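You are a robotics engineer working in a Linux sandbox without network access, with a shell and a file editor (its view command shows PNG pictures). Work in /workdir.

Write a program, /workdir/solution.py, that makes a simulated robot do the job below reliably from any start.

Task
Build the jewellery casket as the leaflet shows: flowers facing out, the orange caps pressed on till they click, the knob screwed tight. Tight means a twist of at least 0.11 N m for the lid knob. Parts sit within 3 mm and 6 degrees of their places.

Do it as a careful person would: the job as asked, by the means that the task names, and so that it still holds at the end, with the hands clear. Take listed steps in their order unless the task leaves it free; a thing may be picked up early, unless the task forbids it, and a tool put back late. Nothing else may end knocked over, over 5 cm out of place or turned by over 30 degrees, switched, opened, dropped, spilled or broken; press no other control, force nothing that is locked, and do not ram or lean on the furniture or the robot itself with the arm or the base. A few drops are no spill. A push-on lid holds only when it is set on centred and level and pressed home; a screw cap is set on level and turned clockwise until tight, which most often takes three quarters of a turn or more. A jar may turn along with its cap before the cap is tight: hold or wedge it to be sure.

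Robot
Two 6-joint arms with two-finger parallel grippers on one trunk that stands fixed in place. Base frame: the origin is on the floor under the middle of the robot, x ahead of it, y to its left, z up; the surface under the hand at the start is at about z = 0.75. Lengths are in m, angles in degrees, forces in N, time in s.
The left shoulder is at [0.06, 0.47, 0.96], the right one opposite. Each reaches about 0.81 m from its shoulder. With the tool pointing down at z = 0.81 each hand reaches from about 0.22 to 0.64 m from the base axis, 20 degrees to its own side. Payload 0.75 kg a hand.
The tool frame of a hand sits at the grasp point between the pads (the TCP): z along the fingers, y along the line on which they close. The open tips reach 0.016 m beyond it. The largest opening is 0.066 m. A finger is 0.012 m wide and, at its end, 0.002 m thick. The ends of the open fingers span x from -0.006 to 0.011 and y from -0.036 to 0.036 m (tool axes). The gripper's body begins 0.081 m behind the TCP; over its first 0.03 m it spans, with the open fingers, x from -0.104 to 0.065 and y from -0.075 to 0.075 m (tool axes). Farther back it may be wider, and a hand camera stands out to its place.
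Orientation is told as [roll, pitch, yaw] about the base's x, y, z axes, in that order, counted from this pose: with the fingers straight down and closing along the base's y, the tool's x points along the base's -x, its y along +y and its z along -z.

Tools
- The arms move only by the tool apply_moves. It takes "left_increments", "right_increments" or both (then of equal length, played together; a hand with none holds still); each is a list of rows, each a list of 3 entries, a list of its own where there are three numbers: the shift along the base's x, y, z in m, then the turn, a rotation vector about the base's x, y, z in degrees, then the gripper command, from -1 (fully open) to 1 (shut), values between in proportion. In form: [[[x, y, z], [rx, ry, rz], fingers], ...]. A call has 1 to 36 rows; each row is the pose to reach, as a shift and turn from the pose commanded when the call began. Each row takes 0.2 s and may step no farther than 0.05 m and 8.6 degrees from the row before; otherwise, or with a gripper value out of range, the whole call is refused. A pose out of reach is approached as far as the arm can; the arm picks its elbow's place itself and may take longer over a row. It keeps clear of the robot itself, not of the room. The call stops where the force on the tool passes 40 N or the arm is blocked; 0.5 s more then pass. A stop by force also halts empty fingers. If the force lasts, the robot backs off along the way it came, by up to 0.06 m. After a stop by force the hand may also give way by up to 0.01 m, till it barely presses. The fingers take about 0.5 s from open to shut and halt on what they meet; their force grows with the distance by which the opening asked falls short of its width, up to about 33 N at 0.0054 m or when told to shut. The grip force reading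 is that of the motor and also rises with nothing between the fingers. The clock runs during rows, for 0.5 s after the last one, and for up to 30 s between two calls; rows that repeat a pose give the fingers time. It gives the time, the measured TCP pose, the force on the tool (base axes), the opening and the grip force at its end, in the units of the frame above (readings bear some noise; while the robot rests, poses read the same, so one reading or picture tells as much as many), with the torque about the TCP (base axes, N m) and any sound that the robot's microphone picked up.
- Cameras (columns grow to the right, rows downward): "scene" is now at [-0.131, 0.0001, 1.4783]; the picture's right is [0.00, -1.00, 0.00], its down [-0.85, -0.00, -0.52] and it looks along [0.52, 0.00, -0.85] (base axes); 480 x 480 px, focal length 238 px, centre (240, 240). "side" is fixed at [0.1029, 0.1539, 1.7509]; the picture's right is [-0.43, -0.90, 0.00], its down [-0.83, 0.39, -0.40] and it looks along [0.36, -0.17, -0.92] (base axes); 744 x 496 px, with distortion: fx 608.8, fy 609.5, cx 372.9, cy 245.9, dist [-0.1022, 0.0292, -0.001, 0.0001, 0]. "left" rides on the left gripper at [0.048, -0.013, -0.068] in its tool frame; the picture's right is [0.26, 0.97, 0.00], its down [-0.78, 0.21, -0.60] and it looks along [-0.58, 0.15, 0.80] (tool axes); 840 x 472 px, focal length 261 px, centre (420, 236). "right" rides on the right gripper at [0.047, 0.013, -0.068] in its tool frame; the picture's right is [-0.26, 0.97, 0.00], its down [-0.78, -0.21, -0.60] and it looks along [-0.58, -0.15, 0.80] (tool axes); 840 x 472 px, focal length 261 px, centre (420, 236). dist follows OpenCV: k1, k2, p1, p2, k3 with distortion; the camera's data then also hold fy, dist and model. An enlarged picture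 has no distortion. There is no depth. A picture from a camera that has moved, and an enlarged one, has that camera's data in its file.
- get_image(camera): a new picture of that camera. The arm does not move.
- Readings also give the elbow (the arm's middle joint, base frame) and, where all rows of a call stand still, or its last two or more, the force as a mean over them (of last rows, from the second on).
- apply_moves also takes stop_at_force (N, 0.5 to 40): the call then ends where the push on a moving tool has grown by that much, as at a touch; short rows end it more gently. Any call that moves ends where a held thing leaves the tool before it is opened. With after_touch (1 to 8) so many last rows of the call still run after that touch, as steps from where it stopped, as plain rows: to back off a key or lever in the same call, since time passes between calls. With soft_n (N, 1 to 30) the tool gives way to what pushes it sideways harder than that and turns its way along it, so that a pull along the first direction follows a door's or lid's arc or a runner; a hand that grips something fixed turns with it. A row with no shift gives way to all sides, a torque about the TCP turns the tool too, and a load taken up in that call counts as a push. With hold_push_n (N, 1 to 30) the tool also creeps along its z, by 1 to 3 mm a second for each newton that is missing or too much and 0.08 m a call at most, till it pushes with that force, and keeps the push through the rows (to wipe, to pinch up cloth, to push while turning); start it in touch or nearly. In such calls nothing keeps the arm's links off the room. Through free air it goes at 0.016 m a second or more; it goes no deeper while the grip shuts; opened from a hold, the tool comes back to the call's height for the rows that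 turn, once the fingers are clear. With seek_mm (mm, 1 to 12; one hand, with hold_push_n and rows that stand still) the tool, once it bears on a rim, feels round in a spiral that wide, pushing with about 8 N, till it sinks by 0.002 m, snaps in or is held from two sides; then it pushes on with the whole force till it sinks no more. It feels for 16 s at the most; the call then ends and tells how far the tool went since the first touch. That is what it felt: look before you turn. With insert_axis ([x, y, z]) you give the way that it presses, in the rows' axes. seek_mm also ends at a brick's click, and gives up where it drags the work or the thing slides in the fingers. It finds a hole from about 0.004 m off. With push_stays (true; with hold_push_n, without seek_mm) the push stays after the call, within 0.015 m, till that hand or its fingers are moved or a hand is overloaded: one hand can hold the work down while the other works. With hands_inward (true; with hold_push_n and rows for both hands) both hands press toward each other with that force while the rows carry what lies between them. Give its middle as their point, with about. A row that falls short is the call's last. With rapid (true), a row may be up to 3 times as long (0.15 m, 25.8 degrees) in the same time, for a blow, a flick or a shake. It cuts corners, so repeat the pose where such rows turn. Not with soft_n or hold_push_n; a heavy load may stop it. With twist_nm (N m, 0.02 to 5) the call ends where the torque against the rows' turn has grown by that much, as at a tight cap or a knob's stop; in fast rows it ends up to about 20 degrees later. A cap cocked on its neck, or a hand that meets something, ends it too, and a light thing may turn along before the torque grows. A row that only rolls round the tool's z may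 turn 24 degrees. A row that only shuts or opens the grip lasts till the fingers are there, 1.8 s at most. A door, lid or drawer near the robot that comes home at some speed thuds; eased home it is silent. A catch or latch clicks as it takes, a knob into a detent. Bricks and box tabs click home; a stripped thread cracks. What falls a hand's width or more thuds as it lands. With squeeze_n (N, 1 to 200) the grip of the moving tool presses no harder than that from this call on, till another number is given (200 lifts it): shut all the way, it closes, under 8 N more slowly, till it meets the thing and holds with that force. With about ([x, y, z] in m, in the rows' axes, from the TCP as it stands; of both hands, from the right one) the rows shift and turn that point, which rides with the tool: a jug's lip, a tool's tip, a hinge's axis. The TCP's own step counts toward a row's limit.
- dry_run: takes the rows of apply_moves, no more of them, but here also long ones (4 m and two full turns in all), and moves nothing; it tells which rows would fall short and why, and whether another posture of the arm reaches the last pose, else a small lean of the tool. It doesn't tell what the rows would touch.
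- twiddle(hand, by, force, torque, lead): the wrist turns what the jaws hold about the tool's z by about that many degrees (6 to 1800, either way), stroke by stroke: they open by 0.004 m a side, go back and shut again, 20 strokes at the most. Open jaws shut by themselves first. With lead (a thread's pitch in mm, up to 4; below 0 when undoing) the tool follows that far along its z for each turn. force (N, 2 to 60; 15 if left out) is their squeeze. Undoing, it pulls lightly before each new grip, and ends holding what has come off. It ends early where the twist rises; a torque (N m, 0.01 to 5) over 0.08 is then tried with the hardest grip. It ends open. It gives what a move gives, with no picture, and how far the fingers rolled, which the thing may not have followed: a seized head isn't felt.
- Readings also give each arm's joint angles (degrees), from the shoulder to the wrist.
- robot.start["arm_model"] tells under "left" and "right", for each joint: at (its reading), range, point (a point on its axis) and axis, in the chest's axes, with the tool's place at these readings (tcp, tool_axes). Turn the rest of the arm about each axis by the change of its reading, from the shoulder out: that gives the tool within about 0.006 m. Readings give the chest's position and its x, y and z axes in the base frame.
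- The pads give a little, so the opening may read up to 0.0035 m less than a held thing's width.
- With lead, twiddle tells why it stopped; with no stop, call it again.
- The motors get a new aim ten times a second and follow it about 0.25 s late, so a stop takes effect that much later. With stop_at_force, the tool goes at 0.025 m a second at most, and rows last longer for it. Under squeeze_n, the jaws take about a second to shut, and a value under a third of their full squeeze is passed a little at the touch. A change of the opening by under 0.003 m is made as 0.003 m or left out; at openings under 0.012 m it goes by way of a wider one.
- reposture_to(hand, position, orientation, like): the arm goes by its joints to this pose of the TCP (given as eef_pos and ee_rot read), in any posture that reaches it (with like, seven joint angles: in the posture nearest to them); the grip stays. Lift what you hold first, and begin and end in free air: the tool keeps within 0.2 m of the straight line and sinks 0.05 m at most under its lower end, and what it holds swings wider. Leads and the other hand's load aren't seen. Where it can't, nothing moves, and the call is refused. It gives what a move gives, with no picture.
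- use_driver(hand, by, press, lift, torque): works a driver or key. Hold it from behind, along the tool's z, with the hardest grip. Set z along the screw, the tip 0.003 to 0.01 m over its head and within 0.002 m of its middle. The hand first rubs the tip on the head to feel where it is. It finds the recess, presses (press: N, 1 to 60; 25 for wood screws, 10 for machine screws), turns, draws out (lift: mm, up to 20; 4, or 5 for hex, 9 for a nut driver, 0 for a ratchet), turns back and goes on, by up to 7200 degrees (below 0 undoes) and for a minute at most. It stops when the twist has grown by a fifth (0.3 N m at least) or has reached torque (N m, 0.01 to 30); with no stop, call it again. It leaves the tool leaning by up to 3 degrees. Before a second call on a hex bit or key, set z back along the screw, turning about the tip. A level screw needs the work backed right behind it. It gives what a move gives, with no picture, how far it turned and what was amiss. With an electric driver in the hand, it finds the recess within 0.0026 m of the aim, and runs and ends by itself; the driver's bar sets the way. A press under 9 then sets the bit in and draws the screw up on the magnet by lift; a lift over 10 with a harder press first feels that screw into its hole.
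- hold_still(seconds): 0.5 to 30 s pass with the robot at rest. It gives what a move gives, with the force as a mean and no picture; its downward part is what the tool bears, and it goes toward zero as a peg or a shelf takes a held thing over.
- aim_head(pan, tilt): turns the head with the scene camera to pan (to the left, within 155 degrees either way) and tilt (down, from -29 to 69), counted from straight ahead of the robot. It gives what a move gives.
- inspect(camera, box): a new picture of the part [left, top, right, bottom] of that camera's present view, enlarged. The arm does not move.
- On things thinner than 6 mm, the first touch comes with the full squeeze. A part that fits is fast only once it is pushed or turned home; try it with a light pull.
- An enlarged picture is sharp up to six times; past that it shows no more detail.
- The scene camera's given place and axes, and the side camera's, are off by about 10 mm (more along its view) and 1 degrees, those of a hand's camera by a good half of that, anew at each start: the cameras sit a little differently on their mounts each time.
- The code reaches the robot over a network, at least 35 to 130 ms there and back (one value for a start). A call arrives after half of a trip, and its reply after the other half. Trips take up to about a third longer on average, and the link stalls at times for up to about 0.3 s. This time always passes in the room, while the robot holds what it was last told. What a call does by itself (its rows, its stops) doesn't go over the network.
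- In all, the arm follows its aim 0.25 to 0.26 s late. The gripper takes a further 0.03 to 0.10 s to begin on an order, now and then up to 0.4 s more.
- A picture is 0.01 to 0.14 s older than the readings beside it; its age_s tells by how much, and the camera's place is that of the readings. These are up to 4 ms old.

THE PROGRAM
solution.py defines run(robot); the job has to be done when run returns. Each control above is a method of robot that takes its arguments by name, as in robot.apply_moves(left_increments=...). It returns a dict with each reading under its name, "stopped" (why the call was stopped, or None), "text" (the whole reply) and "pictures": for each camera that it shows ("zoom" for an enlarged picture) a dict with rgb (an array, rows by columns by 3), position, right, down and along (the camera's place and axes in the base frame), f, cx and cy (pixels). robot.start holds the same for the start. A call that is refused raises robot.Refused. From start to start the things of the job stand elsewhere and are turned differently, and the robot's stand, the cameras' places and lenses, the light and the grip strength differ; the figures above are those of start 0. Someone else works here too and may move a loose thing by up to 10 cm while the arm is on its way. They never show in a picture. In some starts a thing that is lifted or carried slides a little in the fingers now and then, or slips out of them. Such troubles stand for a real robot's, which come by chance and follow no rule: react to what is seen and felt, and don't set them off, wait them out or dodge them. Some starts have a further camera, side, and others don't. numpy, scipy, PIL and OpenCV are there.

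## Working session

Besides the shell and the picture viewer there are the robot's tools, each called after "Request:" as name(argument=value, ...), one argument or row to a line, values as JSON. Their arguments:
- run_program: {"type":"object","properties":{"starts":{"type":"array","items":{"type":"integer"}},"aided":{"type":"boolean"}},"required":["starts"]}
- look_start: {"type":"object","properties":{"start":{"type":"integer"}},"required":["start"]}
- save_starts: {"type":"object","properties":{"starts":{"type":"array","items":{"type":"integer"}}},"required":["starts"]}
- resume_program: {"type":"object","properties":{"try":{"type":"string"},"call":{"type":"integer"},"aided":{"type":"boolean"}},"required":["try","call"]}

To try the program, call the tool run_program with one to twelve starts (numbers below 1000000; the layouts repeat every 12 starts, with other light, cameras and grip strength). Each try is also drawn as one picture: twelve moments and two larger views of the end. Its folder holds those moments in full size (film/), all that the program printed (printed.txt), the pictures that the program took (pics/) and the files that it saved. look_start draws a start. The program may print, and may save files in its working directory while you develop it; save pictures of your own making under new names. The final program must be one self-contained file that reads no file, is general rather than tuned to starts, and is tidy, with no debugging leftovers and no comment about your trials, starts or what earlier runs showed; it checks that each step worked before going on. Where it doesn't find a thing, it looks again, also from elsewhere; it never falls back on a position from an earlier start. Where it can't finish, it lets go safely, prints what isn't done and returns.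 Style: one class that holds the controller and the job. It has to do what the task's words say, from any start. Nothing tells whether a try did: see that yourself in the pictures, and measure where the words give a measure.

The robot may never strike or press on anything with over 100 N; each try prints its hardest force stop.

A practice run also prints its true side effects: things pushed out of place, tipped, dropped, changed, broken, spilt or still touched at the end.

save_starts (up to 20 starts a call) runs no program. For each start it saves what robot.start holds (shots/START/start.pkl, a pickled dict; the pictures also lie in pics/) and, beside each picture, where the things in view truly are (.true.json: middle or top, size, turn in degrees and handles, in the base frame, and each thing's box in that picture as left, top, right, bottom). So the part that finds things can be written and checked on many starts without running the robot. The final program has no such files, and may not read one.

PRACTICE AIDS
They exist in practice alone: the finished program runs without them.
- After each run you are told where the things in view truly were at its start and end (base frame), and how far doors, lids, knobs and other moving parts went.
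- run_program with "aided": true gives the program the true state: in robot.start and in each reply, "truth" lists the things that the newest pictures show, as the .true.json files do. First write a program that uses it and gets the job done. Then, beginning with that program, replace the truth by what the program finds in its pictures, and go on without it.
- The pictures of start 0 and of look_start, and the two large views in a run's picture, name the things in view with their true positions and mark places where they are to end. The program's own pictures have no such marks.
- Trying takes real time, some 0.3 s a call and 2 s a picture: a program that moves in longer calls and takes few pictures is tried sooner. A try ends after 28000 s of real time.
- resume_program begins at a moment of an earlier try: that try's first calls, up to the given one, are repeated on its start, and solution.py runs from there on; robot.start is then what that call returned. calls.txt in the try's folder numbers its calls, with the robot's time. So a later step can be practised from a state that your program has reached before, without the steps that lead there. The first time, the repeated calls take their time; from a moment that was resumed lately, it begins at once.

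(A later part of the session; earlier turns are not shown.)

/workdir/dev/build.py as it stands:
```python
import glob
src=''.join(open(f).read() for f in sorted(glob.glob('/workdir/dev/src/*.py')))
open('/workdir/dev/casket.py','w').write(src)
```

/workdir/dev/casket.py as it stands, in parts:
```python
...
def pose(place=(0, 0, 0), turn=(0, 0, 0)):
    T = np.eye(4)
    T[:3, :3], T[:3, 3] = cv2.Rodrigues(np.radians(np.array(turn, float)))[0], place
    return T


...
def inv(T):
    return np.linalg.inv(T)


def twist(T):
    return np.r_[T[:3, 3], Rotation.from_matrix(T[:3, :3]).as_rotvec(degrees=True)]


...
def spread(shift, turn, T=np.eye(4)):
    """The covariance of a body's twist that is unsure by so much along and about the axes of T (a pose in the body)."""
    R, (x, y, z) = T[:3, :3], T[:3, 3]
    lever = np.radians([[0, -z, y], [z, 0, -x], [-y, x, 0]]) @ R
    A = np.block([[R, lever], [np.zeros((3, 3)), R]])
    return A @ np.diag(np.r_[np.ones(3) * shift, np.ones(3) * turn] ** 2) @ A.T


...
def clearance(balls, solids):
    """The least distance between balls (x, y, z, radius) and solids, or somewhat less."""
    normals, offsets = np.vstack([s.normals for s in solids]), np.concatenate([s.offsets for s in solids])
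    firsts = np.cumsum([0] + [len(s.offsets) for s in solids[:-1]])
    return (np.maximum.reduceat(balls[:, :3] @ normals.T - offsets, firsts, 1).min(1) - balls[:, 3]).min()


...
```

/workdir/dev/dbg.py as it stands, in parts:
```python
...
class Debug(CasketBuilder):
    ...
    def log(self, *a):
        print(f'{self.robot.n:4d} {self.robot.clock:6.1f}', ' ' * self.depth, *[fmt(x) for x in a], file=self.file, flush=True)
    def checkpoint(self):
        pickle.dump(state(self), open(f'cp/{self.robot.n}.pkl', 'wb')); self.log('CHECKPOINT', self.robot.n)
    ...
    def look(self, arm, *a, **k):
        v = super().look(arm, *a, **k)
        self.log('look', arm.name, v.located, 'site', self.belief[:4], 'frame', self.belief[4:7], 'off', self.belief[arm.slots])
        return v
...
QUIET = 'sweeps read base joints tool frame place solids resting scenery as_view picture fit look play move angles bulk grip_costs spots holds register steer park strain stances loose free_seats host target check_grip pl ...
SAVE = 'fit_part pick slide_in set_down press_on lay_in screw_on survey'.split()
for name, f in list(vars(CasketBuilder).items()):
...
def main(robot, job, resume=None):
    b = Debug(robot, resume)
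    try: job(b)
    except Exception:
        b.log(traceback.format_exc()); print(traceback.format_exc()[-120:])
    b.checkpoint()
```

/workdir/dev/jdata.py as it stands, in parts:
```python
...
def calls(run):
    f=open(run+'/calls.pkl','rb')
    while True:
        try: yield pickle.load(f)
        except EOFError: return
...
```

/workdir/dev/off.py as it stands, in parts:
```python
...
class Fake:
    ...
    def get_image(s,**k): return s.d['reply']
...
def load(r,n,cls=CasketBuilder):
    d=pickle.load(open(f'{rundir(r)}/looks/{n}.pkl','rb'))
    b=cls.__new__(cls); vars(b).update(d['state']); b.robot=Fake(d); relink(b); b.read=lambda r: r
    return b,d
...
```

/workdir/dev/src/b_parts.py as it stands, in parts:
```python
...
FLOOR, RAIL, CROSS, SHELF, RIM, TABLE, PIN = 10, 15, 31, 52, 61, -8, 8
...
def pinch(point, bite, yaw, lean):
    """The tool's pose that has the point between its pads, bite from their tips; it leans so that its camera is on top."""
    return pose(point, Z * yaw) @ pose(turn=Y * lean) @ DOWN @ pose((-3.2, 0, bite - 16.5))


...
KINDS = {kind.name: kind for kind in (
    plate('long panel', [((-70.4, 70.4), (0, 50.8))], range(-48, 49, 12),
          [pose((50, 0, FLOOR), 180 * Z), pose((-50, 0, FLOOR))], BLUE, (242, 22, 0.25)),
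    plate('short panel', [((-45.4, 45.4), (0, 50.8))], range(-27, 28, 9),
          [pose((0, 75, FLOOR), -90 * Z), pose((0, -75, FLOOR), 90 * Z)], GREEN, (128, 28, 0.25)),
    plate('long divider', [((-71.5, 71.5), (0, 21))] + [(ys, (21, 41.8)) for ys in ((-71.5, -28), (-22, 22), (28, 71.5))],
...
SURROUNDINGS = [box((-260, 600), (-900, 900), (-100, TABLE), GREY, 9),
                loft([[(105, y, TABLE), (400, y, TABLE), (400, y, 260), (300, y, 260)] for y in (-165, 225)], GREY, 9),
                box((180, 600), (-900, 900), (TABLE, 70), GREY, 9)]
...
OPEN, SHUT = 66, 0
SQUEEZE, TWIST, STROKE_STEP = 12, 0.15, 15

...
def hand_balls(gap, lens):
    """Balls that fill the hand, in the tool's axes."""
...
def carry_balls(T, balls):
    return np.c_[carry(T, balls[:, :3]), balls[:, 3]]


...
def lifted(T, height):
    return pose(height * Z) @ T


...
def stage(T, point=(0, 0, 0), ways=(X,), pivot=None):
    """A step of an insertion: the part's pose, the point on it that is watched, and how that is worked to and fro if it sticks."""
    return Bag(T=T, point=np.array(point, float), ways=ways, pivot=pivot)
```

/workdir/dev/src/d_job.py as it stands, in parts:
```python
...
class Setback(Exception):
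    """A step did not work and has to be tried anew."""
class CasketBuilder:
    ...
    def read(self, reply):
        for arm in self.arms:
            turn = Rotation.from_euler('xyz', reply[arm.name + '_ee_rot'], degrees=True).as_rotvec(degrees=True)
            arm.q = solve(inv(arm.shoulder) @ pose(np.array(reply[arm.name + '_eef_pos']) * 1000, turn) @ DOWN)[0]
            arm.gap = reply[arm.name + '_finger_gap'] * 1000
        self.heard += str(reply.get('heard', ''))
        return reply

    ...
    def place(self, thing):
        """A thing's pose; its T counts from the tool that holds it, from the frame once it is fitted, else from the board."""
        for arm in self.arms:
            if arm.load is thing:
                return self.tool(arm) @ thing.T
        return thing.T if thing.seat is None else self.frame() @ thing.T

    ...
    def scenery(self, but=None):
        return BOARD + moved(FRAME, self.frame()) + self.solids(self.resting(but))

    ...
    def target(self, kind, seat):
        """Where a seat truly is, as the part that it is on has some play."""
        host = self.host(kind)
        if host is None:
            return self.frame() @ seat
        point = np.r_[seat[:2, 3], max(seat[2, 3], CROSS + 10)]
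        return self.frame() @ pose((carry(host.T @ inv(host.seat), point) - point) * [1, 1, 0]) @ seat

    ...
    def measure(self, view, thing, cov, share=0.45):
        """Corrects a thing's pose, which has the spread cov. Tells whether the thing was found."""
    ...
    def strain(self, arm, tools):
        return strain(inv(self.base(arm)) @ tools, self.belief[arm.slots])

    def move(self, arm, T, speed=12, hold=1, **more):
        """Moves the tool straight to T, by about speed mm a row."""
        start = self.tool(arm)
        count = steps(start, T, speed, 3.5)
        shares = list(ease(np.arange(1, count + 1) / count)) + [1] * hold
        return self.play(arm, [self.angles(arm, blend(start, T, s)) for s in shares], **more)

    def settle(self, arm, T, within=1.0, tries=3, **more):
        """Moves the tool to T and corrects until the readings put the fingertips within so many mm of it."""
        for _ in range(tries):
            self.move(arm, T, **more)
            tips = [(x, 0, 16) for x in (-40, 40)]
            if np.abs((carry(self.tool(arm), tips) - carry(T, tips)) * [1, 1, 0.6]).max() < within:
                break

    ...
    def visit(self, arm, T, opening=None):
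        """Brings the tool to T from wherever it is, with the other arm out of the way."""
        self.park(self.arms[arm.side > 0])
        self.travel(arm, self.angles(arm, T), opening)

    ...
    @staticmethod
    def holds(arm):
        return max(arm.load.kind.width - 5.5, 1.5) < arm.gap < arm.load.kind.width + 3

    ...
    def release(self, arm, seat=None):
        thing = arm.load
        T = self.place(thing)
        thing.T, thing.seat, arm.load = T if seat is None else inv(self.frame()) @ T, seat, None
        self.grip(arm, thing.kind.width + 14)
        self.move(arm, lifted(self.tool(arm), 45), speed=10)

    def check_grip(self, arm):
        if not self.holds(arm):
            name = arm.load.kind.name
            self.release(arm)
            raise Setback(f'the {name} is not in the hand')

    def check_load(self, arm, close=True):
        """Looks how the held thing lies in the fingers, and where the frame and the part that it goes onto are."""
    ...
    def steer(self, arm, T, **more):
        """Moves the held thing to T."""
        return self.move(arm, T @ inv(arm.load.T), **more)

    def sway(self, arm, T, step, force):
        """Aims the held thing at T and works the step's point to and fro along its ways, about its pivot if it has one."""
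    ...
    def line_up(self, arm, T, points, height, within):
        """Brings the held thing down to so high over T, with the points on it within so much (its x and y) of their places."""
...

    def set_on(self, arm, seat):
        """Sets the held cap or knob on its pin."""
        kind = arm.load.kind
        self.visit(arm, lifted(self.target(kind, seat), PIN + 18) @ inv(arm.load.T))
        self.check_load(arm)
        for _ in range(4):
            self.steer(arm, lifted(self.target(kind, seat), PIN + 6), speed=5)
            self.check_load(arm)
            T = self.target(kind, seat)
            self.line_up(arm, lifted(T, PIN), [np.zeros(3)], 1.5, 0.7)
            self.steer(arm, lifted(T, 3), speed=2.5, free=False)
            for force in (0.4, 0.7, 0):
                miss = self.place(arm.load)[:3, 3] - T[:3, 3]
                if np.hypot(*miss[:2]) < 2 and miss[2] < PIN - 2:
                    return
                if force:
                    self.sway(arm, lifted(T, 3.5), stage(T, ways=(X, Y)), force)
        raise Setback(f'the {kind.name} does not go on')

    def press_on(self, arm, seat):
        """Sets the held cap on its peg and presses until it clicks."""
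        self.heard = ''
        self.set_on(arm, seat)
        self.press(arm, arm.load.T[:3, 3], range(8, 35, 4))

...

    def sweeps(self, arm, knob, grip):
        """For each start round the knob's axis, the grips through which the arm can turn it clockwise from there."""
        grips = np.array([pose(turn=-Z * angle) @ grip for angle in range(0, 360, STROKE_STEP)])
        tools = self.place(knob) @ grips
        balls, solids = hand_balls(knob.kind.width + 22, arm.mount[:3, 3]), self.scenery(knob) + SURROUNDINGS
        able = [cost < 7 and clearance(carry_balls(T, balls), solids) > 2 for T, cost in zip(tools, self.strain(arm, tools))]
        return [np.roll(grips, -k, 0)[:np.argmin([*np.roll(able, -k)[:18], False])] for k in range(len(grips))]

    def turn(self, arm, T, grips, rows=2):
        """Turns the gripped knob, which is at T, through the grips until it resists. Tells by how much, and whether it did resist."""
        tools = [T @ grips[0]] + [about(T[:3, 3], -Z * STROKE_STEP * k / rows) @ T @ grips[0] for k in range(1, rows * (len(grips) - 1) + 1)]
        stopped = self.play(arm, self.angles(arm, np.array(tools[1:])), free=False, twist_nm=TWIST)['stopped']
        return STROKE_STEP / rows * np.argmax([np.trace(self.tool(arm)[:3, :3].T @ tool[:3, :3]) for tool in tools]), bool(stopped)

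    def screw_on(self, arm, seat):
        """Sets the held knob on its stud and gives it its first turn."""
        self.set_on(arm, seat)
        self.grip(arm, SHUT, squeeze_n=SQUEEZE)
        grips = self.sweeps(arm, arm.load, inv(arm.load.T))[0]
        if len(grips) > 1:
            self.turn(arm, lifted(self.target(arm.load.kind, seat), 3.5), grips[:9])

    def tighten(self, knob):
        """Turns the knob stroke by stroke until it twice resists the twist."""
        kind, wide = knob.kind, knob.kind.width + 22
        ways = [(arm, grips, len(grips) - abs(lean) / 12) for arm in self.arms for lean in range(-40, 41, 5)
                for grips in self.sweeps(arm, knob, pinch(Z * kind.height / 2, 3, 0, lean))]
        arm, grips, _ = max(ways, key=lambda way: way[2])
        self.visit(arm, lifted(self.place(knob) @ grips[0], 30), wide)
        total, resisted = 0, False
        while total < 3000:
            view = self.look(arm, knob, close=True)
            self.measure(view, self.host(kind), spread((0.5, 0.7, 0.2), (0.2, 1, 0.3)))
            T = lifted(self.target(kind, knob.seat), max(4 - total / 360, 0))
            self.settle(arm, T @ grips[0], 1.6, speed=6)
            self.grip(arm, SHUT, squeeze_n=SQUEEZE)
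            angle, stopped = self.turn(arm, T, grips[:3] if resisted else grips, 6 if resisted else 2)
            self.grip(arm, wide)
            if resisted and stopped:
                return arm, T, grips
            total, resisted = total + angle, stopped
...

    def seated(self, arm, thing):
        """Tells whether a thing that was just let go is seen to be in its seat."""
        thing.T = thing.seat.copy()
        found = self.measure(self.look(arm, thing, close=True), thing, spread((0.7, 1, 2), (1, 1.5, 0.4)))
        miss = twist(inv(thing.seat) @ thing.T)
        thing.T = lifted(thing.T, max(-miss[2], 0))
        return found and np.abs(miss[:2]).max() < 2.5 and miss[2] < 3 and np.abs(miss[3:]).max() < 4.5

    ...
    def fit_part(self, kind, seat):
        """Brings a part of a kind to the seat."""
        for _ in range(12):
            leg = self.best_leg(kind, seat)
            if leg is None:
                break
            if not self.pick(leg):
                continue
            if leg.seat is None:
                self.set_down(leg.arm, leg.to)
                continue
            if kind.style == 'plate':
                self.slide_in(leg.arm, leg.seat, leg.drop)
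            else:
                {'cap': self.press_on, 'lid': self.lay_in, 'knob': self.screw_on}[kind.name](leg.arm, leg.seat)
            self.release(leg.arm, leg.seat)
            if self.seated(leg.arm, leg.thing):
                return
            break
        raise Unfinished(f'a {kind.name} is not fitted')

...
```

```bash
cd /workdir/dev; grep -v "fit[0-9]" ../runs/017_start5/log.txt | cut -c1-230 | sed -n '141,$p' | grep -v "> settle\|> turn\|play 2 \|play 19"; python3 - <<'EOF'
import pickle
f=open('/workdir/runs/017_start5/calls.pkl','rb')
while True:
    try: n,name,kw,r=pickle.load(f)
    except EOFError: break
    if n in (774,776,777): print(n,name,r['text'][:900] if n==774 else '')
EOF
```

```text
 822 1254.7    STOPPED apply_moves stopped in row 24 (left hand): the held thing left the tool; the commanded pose is now the measured one
 823 1255.5    play 34 at [-0.2  -9.38 95.31] miss [ 4.65 -7.17  1.81] [-1.35 -0.08 76.53] dq [ -0.16   0.73  -1.7   -0.05  -0.28 -76.68] F [ 2. -3.  0.] gap 0.0
 823 1255.5    NOTE M [-0.01 -0.03 -0.03] F [ 2.2 -2.7  0. ] g 21.90 stopped in row 24 (left hand): the held thing left the tool; the commanded pose is now the measured one
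 824 1255.5    NOTE [{'centre': [0.427, 0.112, 0.84], 'yaw': 15.0, 'tilt': 2}]
 824 1255.5   < turn [180.00,True]
 826 1262.7   play 14 at [-3.96  2.85 93.39] miss [ 0.08  0.05 -0.11] [ 0.27 -0.08 -0.27] dq [-0.08  0.11 -0.18  0.26  0.2   0.1 ] F [ 6. -6. -1.] gap 47.1
 828 1263.8   look left False site [433.14 101.74 759.89   0.57] frame [-2.53 -0.95 -1.61] off [ 0.78 -0.4   0.22 -1.82  1.9   1.24]
 831 1272.1    play 12 at [-6.94 -3.14 95.54] miss [-4.51 -6.33  2.04] [-0.51  0.23 -0.3 ] dq [-0.64 -0.01 -0.39 -0.55  0.2  -0.16] F [-6. -0.  3.] gap 13.3
 831 1272.1    NOTE M [-0.06 -0.03  0.02] F [-6.4 -0.2  2.8] g 8.50 
 832 1272.1    NOTE [{'centre': [0.432, 0.112, 0.841], 'yaw': 16.0, 'tilt': 2}]
 832 1272.1   < turn [30.00,False]
 834 1275.2   play 4 at [-4.46  2.73 93.41] miss [-0.42 -0.08 -0.09] [-0.05  0.08  0.03] dq [-0.   -0.02  0.06 -0.1  -0.01 -0.  ] F [ 6. -7. -2.] gap 47.1
 836 1276.2   look left False site [433.14 101.74 759.89   0.57] frame [-2.53 -0.95 -1.61] off [ 0.78 -0.4   0.22 -1.82  1.9   1.24]
 839 1283.2    STOPPED apply_moves stopped in row 3 (left hand): the held thing left the tool; the commanded pose is now the measured one
 840 1284.0    play 34 at [-7.62 -5.21 96.  ] miss [-2.78 -3.01  2.5 ] [  -0.61   -1.1  -125.67] dq [  -0.17   -0.65    0.69   -0.78   -0.75 -234.23] F [-0. -2. -1.] gap 0.0
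 840 1284.0    NOTE M [-0.13 -0.02  0.  ] F [-0.1 -2.2 -0.6] g 0.70 stopped in row 3 (left hand): the held thing left the tool; the commanded pose is now the measured one
 841 1284.0    NOTE [{'centre': [0.43, 0.112, 0.839], 'yaw': 16.0, 'tilt': 0}]
 841 1284.0   < turn [22.50,True]
 843 1286.8   play 3 at [-3.56  2.52 93.81] miss [ 0.48 -0.29  0.31] [-0.14  0.04  0.03] dq [ 0.06  0.04 -0.13 -0.13  0.02  0.08] F [ 6. -6. -2.] gap 47.7
 845 1287.8   look left False site [433.14 101.74 759.89   0.57] frame [-2.53 -0.95 -1.61] off [ 0.78 -0.4   0.22 -1.82  1.9   1.24]
 848 1296.0    play 12 at [-6.34 -1.95 94.64] miss [-3.91 -5.14  1.14] [-0.41  0.23 -0.2 ] dq [-0.53  0.01 -0.25 -0.47  0.11 -0.18] F [-4. -3.  5.] gap 14.6
 848 1296.0    NOTE M [0.16 0.07 0.03] F [-4.1 -2.7  4.7] g 9.90 
 849 1296.0    NOTE [{'centre': [0.432, 0.113, 0.841], 'yaw': 16.0, 'tilt': 3}]
 849 1296.0   < turn [30.00,False]
 851 1299.0   play 4 at [-3.16  2.85 94.17] miss [0.88 0.04 0.67] [ 0.1  -0.18 -0.06] dq [-0.    0.03 -0.2   0.21  0.11 -0.01] F [ 6. -5. -1.] gap 47.7
 853 1300.0   look left False site [433.14 101.74 759.89   0.57] frame [-2.53 -0.95 -1.61] off [ 0.78 -0.4   0.22 -1.82  1.9   1.24]
 856 1307.7    STOPPED apply_moves stopped in row 9 (left hand): the held thing left the tool; the commanded pose is now the measured one
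 857 1308.5    play 34 at [-9.72 -5.83 92.8 ] miss [-4.87 -3.62 -0.7 ] [  -1.01   -0.89 -167.71] dq [  -0.31   -0.15    0.43   -0.96   -0.33 -192.28] F [ 4. -5.  2.] gap 0.0
 857 1308.5    NOTE M [ 0.13  0.09 -0.02] F [ 4.5 -5.1  1.5] g 25.70 stopped in row 9 (left hand): the held thing left the tool; the commanded pose is now the measured one
 858 1308.5    NOTE [{'centre': [0.433, 0.113, 0.839], 'yaw': 16.0, 'tilt': 0}]
 858 1308.5   < turn [60.00,True]
 860 1312.3   play 6 at [-3.96  3.33 94.3 ] miss [0.08 0.52 0.8 ] [ 0.   -0.    0.13] dq [ 0.04 -0.12  0.07  0.    0.06 -0.09] F [ 2. -2. -2.] gap 47.4
 862 1313.4   look left False site [433.14 101.74 759.89   0.57] frame [-2.53 -0.95 -1.61] off [ 0.78 -0.4   0.22 -1.82  1.9   1.24]
 865 1320.9    STOPPED apply_moves stopped in row 6 (left hand): the held thing left the tool; the commanded pose is now the measured one
 866 1321.7    play 12 at [-5.93 -3.74 96.3 ] miss [-3.5  -6.93  2.8 ] [-0.98  0.11 15.62] dq [ -0.55  -0.2   -0.19  -0.71  -0.32 -15.94] F [ 0. -2. -1.] gap 0.0
 866 1321.7    NOTE M [-0.04  0.07  0.  ] F [ 0.  -1.6 -0.7] g 9.30 stopped in row 6 (left hand): the held thing left the tool; the commanded pose is now the measured one
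 867 1321.7    NOTE [{'centre': [0.431, 0.114, 0.839], 'yaw': 16.0, 'tilt': 0}]
 867 1321.7   < turn [15.00,True]
 868 1323.2  < tighten [left,T[-2.52 -0.01 69.    0.    0.   -1.61],<(18, 4, 4)>]
 868 1323.2  CHECKPOINT 868
 869 1324.9  play 6 at [-3.36  2.92 93.49] miss [ 0.69  0.12 -0.01] [-0.09 -0.05 -0.06] dq [ 0.07  0.01 -0.01 -0.03 -0.1   0.15] F [ 6. -7. -1.] gap 47.1
 871 1328.7  NOTE M [-0.07 -0.08 -0.02] F [0.8 0.1 0.4] g 9.10 
 872 1330.5  play 4 at [-3.08  2.21 96.4 ] miss [ 0.56 -0.78  2.9 ] [-0.12  0.01  0.01] dq [ 0.02 -0.07 -0.45 -0.1   0.44  0.03] F [-2.  2. -2.] gap 18.3
 872 1330.5  NOTE M [-0.03 -0.04  0.04] F [-2.4  2.  -1.6] g 5.50 
 873 1332.6  STOPPED apply_moves stopped in row 4 (left hand): the held thing left the tool; the commanded pose is now the measured one
 874 1333.9  play 4 at [-6.12 -4.03 95.09] miss [-2.91 -7.14  1.59] [-0.94 -0.06 -0.47] dq [-0.54  0.   -0.32 -0.65 -0.4   0.15] F [ 1. -1.  1.] gap 0.0
 874 1333.9  NOTE M [-0.02  0.04 -0.01] F [ 0.9 -1.4  0.7] g 5.20 stopped in row 4 (left hand): the held thing left the tool; the commanded pose is now the measured one
 875 1335.3  play 4 at [-6.23 -3.72 95.49] miss [-3.46 -6.91  1.99] [-0.86 -0.07 -0.38] dq [-0.59 -0.1  -0.21 -0.59 -0.35 -0.02] F [ 1. -7.  1.] gap 0.0
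 875 1335.3  NOTE M [0.06 0.12 0.05] F [ 1.4 -6.8  1.3] g 26.00 
 876 1335.3  NOTE [{'centre': [0.431, 0.114, 0.839], 'yaw': 16.0, 'tilt': 0}]
 877 1336.3  NOTE M [0.01 0.06 0.03] F [ 0.6 -5.4 -0.2] g 25.40 
 878 1337.7  play 4 at [-5.74 -3.64 95.63] miss [-3.42 -6.83  2.13] [-0.59  0.15 -0.3 ] dq [-0.59  0.13 -0.67 -0.55  0.22 -0.11] F [-6.  2.  1.] gap 0.0
 878 1337.7  NOTE M [-0.14 -0.1   0.01] F [-6.3  1.5  0.8] g 26.00 
 879 1339.0  play 4 at [-4.94 -3.42 96.78] miss [-3.06 -6.55  3.28] [-0.68 -0.2  -0.2 ] dq [-0.62 -0.16 -0.36 -0.35 -0.1  -0.3 ] F [ 1. -7. -2.] gap 0.0
 879 1339.0  NOTE M [0.06 0.18 0.07] F [ 1.1 -6.7 -2.2] g 25.60 
 880 1340.4  play 4 at [-5.14 -3.63 96.3 ] miss [-3.69 -6.64  2.8 ] [-0.73 -0.07 -0.41] dq [-0.62 -0.17 -0.25 -0.49 -0.15 -0.05] F [-4. -1.  4.] gap 0.0
 880 1340.4  NOTE M [0.08 0.18 0.05] F [-4.1 -1.   3.6] g 25.70 
 881 1340.4  NOTE [{'centre': [0.434, 0.115, 0.84], 'yaw': 17.0, 'tilt': 2}]
 882 1341.5  NOTE M [-0.08 -0.11  0.01] F [-6.4  0.4  2.1] g 26.70 
 883 1342.8  play 4 at [-5.44 -3.66 95.93] miss [-4.4  -6.49  2.43] [-0.8   0.14 -0.22] dq [-0.59 -0.19 -0.13 -0.7  -0.14 -0.14] F [-6. -2.  4.] gap 0.0
 883 1342.8  NOTE M [0.03 0.04 0.01] F [-5.8 -1.5  4.1] g 26.20 
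 884 1344.2  play 4 at [-5.84 -3.96 95.75] miss [-5.19 -6.56  2.25] [-0.75  0.27 -0.23] dq [-0.64 -0.19 -0.1  -0.76 -0.05 -0.16] F [-8.  1.  4.] gap 0.0
 884 1344.2  NOTE M [-0.02 -0.02  0.01] F [-7.9  0.6  3.5] g 25.50 
 885 1345.6  play 4 at [-6.15 -4.07 95.59] miss [-5.84 -6.38  2.09] [-0.54  0.49 -0.04] dq [-0.67 -0.08 -0.26 -0.77  0.31 -0.38] F [-10.   2.   4.] gap 0.0
 885 1345.6  NOTE M [-0.08 -0.09  0.04] F [-10.5   2.3   3.5] g 25.80 
 886 1345.6  NOTE [{'centre': [0.434, 0.114, 0.84], 'yaw': 17.0, 'tilt': 1}]
 887 1346.6  NOTE M [-0.12 -0.04  0.03] F [-11.7   3.5   2.8] g 25.60 
 888 1348.1  play 4 at [-4.85 -4.45 97.13] miss [-4.84 -6.43  3.63] [-0.56  0.14 -0.15] dq [-0.68 -0.23 -0.3  -0.52  0.23 -0.37] F [-5. -1.  0.] gap 0.0
 888 1348.1  NOTE M [-0.14  0.08  0.04] F [-4.9 -0.9  0.2] g 26.00 
 889 1349.5  play 4 at [-3.45 -3.57 95.35] miss [-3.69 -5.18  1.85] [-0.38  0.19 -0.05] dq [-0.53 -0.   -0.37 -0.43  0.23 -0.35] F [-7.  2.  2.] gap 0.0
 889 1349.5  NOTE M [-0.03  0.09  0.04] F [-7.   2.1  2.4] g 25.60 
 890 1350.8  play 4 at [-1.75 -2.58 95.41] miss [-2.19 -3.79  1.91] [-0.45 -0.06 -0.14] dq [-0.36 -0.16 -0.09 -0.29 -0.11 -0.12] F [-1. -3. -1.] gap 0.0
 890 1350.8  NOTE M [0.06 0.08 0.03] F [-1.1 -2.8 -0.6] g 25.80 
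 891 1350.8  NOTE [{'centre': [0.433, 0.114, 0.839], 'yaw': 17.0, 'tilt': 0}]
 892 1351.9  NOTE M [0.04 0.13 0.04] F [-1.2 -0.8 -0.1] g 25.50 
 893 1353.2  play 4 at [-0.66 -2.6  94.94] miss [-1.24 -3.38  1.44] [-0.18  0.09  0.06] dq [-0.28  0.18 -0.62 -0.2   0.38 -0.28] F [-6.  3.  1.] gap 0.0
 893 1353.2  NOTE M [-0.12 -0.08  0.03] F [-6.3  3.4  0.8] g 25.70 
 894 1354.6  play 4 at [ 0.75 -2.27 96.16] miss [ 0.09 -2.61  2.66] [-0.42 -0.46  0.07] dq [-0.21 -0.24 -0.09  0.03 -0.29 -0.28] F [ 2. -4. -2.] gap 0.0
 894 1354.6  NOTE M [0.07 0.12 0.01] F [ 2.1 -4.5 -2.5] g 25.60 
 895 1356.0  play 4 at [ 0.54 -2.79 96.  ] miss [-0.14 -2.69  2.5 ] [-0.41 -0.17  0.27] dq [-0.15 -0.1  -0.32 -0.18  0.01 -0.36] F [-5.  3.  2.] gap 0.0
 895 1356.0  NOTE M [-0.12 -0.09  0.01] F [-5.2  3.4  1.6] g 25.30 
 896 1356.0  NOTE [{'centre': [0.433, 0.114, 0.839], 'yaw': 17.0, 'tilt': 0}]
 898 1358.8  play 5 at [  0.02  -6.08 135.15] miss [ 0.56 -0.41 -1.26] [-0.14 -0.16 -0.17] dq [ 0.01  0.05  0.16  0.02 -0.42  0.18] F [-0.  1. -3.] gap 50.2
 898 1358.8  CHECKPOINT 898
774 get_image taken
776 apply_moves 
777 hold_still 
```

View /workdir/runs/017_start5/film.png

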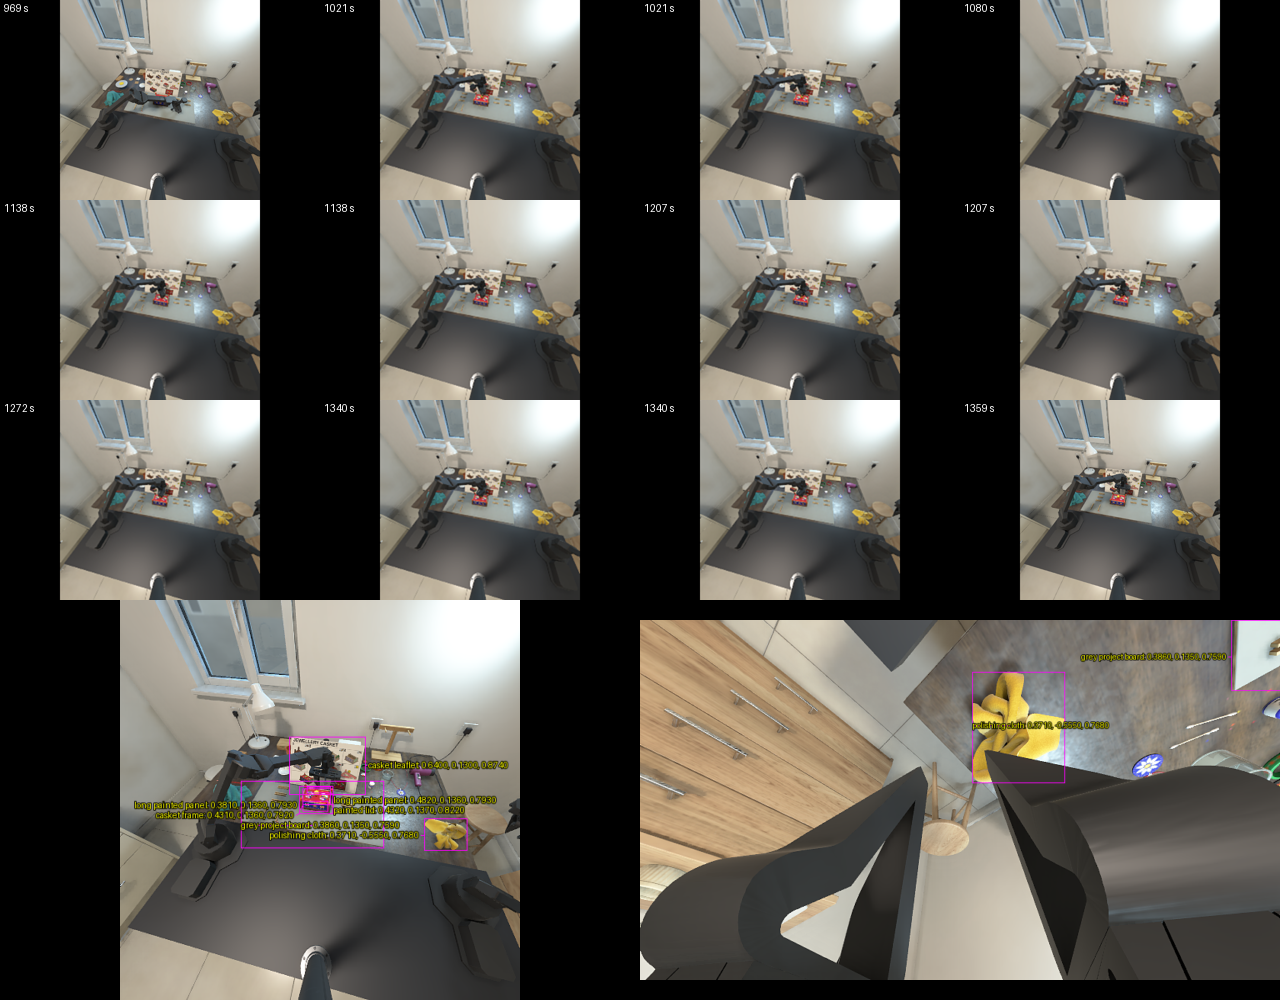

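```bash
cd /workdir/dev
python3 - <<'EOF'
s=open('src/d_job.py').read()
a=s.index("    def set_on(self, arm, seat):"); b=s.index("    def press_on(self, arm, seat):")
s=s[:a]+'''    def set_on(self, arm, seat):
        """Sets the held cap or knob on its pin; the knob gets its first turn."""
        thing, kind = arm.load, arm.load.kind
        self.visit(arm, lifted(self.target(kind, seat), PIN + 18) @ inv(thing.T))
        self.check_load(arm)
        for _ in range(4):
            self.steer(arm, lifted(self.target(kind, seat), PIN + 6), speed=5)
            self.check_load(arm)
            T = self.target(kind, seat)
            self.line_up(arm, lifted(T, PIN), [np.zeros(3)], 1.5, 0.7)
            self.steer(arm, lifted(T, 3), speed=2.5, free=False)
            if kind.name == 'knob':
                angle = min(self.sweeps(arm, thing, inv(thing.T))[0], 90)
                T = T @ pose(turn=-Z * self.turn(arm, lifted(T, 3), inv(thing.T), 0, angle)[0])
            for force in (0.4, 0.7, 0):
                miss = self.place(thing)[:3, 3] - T[:3, 3]
                if np.hypot(*miss[:2]) < 2 and miss[2] < PIN - 2:
                    return
                if force:
                    self.sway(arm, lifted(T, 3.5), stage(T, ways=(X, Y)), force)
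        raise Setback(f'the {kind.name} does not go on')

'''+s[b:]
a=s.index("    def sweeps(self, arm, knob, grip):"); b=s.index("    def seated(self, arm, thing):")
s=s[:a]+'''    def sweeps(self, arm, knob, grip):
        """How far the arm can turn the knob clockwise, for each start round its axis from the grip on."""
        tools = self.place(knob) @ np.array([pose(turn=-Z * angle) @ grip for angle in range(0, 360, 15)])
        balls, solids = hand_balls(knob.kind.width + 22, arm.mount[:3, 3]), self.scenery(knob) + SURROUNDINGS
        able = [cost < 7 and clearance(carry_balls(T, balls), solids) > 2 for T, cost in zip(tools, self.strain(arm, tools))]
        return [15 * max(np.argmin([*np.roll(able, -k)[:17], False]) - 1, 0) for k in range(len(tools))]

    def turn(self, arm, T, grip, start, end, step=8, **options):
        """Turns the hand clockwise about the z of T from one angle to another. Gives the angle reached and the twist against it."""
        angles = np.linspace(start, end, int(abs(end - start) / step + 0.99) + 1)
        tools = np.array([T @ pose(turn=-Z * angle) @ grip for angle in angles])
        reply = self.play(arm, self.angles(arm, tools[[*range(1, len(tools)), -1]]), free=False, **options)
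        tool = self.tool(arm)
        if reply['stopped']:
            return end - twist(tool @ inv(tools[-1]))[5], None
        return end, reply[arm.name + '_moment'] @ tool[:3, 2] / tool[2, 2]

    def stroke(self, arm, T, grip, sweep):
        """Turns the gripped knob by up to sweep degrees, in small steps where it resists. Gives the angle reached and the twist."""
        angle, felt = 0, 0
        while angle < sweep and felt < TIGHT and self.holds(arm, KINDS['knob']):
            angle, felt = self.turn(arm, T, grip, angle, min(angle + 48, sweep), twist_nm=0.1)
            for _ in range(5 if felt is None or TIGHT / 2 < felt < TIGHT else 0):
                angle, felt = self.turn(arm, T, grip, angle, angle + 1.5)
                if felt >= TIGHT:
                    break
        return angle, felt

    def tighten(self, knob):
        """Turns the knob stroke by stroke until it bears the twist that counts as tight."""
        kind, wide = knob.kind, knob.kind.width + 22
        ways = [(sweep - 1.25 * abs(lean), arm, pinch(Z * kind.height / 2, 3, -15 * k, lean), sweep) for arm in self.arms for lean in LEANS
                for k, sweep in enumerate(self.sweeps(arm, knob, pinch(Z * kind.height / 2, 3, 0, lean)))]
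        _, arm, grip, sweep = max(ways, key=lambda way: way[0])
        self.visit(arm, lifted(self.place(knob) @ grip, 30), wide)
        for _ in range(2200 // sweep + 1):
            view = self.look(arm, knob, close=True)
            if not any(self.measure(view, knob, spread(shift, 0.3)) for shift in (1, 4)):
                raise Setback('the knob is not on its stud')
            knob.T = pose(knob.T[:3, 3]) @ pose(-knob.seat[:3, 3]) @ knob.seat
            T = self.place(knob)
            self.settle(arm, T @ grip, 1.6, speed=6)
            self.grip(arm, SHUT)
            angle, felt = self.stroke(arm, lifted(T, -2.5), grip, sweep)
            self.grip(arm, wide)
            if felt >= TIGHT:
                self.move(arm, lifted(self.tool(arm), 45), speed=10)
                return arm
            self.turn(arm, T, grip, angle, 0)
        raise Setback('the knob does not get tight')

'''+s[b:]
s=s.replace('''    def holds(arm):
        return max(arm.load.kind.width - 5.5, 1.5) < arm.gap < arm.load.kind.width + 3''','''    def holds(arm, kind):
        return max(kind.width - 5.5, 1.5) < arm.gap < kind.width + 3''').replace("if not self.holds(arm):","if not self.holds(arm, arm.load.kind):")
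s=s.replace("'knob': self.screw_on}","'knob': self.set_on}")
open('src/d_job.py','w').write(s)
s=open('src/b_parts.py').read()
s=s.replace("SQUEEZE, TWIST, STROKE_STEP = 12, 0.15, 15","TIGHT, LEANS = 0.19, range(-40, 41, 5)")
open('src/b_parts.py','w').write(s)
EOF
python3 build.py; sed -i 's/lay_in screw_on survey/lay_in set_on tighten survey/' dbg.py
cat > ../solution.py <<'EOF'
import sys
sys.path.insert(0,'/workdir/dev')
from dbg import *
def note(b,r,h):
    t=[l for l in r['text'].split('\n') if not any(l.startswith(k) for k in ('clock','left_','right_','chest','head','left joints','right joints','stops so','truth'))]
    b.log('NOTE','M',np.array(r[h+'_moment']),'F',np.array(r[h+'_ft_force']),'g',r[h+'_grasp_force'],' | '.join(t)[:300], r.get('heard'))
def truth(b,h):
    r=b.robot.get_image(camera=h)
    b.log('NOTE',str([{k:v for k,v in x.items() if k not in('box','size','name','foot_top_z')} for x in r.get('truth') or [] if 'knob' in x['name'] or 'painted lid' in x['name']]))
def job(b):
    arm=b.arms[0]; thing=arm.load; seat=pose((0,0,69))
    casket.LEANS=[-30]
    play=b.play; stroke=b.stroke
    def noted(arm,*a,**k):
        r=play(arm,*a,**k); note(b,r,arm.name)
        return r
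    def stroked(arm,T,grip,sweep):
        angle,felt=stroke(arm,T,grip,sweep); truth(b,arm.name)
        if felt>=TIGHT:
            b.checkpoint()
            for k in range(4):
                angle,felt=b.turn(arm,T,grip,angle,angle+2)
            truth(b,arm.name)
            angle,felt=b.turn(arm,T,grip,angle,angle+24); truth(b,arm.name); felt=1
        return angle,felt
    b.play=noted; b.stroke=stroked
    b.set_on(arm,seat); b.release(arm,seat); b.seated(arm,thing)
    arm=b.tighten(thing); b.seated(arm,thing)
def run(robot): main(robot, job, ('013_start5',706))
EOF
```

```text
(no output)
```

Request:
resume_program(
  try="013_start5",
  call=706,
  aided=true,
)

```text
start 5: the program ran to its end; ended at 1142 s after 98 calls; force stops 0; side effects: none; picture: runs/018_start5/film.png
truly, at the start (base frame, m): long painted panel middle [0.506, 0.325, 0.783], turned -90.0 degrees; long painted panel middle [0.451, 0.325, 0.783], turned -90.0 degrees; short painted panel middle [0.506, -0.075, 0.783], turned -90.0 degrees; short painted panel middle [0.446, -0.075, 0.783], turned -90.0 degrees; long divider middle [0.396, 0.325, 0.779], turned -90.0 degrees; short divider middle [0.506, -0.2, 0.779], turned -90.0 degrees; short divider middle [0.446, -0.2, 0.779], turned -90.0 degrees; painted lid middle [0.308, 0.304, 0.78], turned -105.0 degrees; corner cap middle [0.301, -0.224, 0.767], turned 123.0 degrees; corner cap middle [0.398, -0.124, 0.767], turned 71.0 degrees; corner cap middle [0.334, 0.013, 0.767], turned -95.0 degrees; corner cap middle [0.357, -0.025, 0.767], turned 34.0 degrees; lid knob middle [0.348, -0.088, 0.769], turned -174.0 degrees; grey project board middle [0.391, 0.1, 0.759], turned -90.0 degrees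; casket frame middle [0.436, 0.1, 0.792], turned -90.0 degrees; casket leaflet middle [0.64, 0.13, 0.874], turned -90.0 degrees
truly, at the end (base frame, m): long painted panel middle [0.486, 0.099, 0.793], turned 88.0 degrees; long painted panel middle [0.386, 0.102, 0.793], turned -92.0 degrees; short painted panel middle [0.433, 0.025, 0.793], turned -2.0 degrees; short painted panel middle [0.439, 0.175, 0.793], turned 178.0 degrees; painted lid middle [0.436, 0.1, 0.823], turned -91.0 degrees; corner cap middle [0.388, 0.177, 0.829], turned -36.0 degrees; corner cap middle [0.488, 0.174, 0.829], turned 0.0 degrees; corner cap middle [0.483, 0.024, 0.829], turned 80.0 degrees; corner cap middle [0.384, 0.027, 0.829], turned 36.0 degrees; lid knob middle [0.436, 0.1, 0.839], turned -17.0 degrees; casket frame middle [0.436, 0.101, 0.792], turned -92.0 degrees; grey project board middle [0.391, 0.1, 0.759], turned -90.0 degrees; casket leaflet middle [0.64, 0.13, 0.874], turned -90.0 degrees; polishing cloth middle [0.371, -0.555, 0.768], its own corners [[0.303, -0.48, 0.755], [0.285, -0.563, 0.756], [0.452, -0.577, 0.751], [0.412, -0.457, 0.751]], 24% lying open; blue paint jar lid middle [0.625, -0.175, 0.785], turned -80.0 degrees; white paint jar lid middle [0.772, 0.155, 0.785], turned -98.0 degrees
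```

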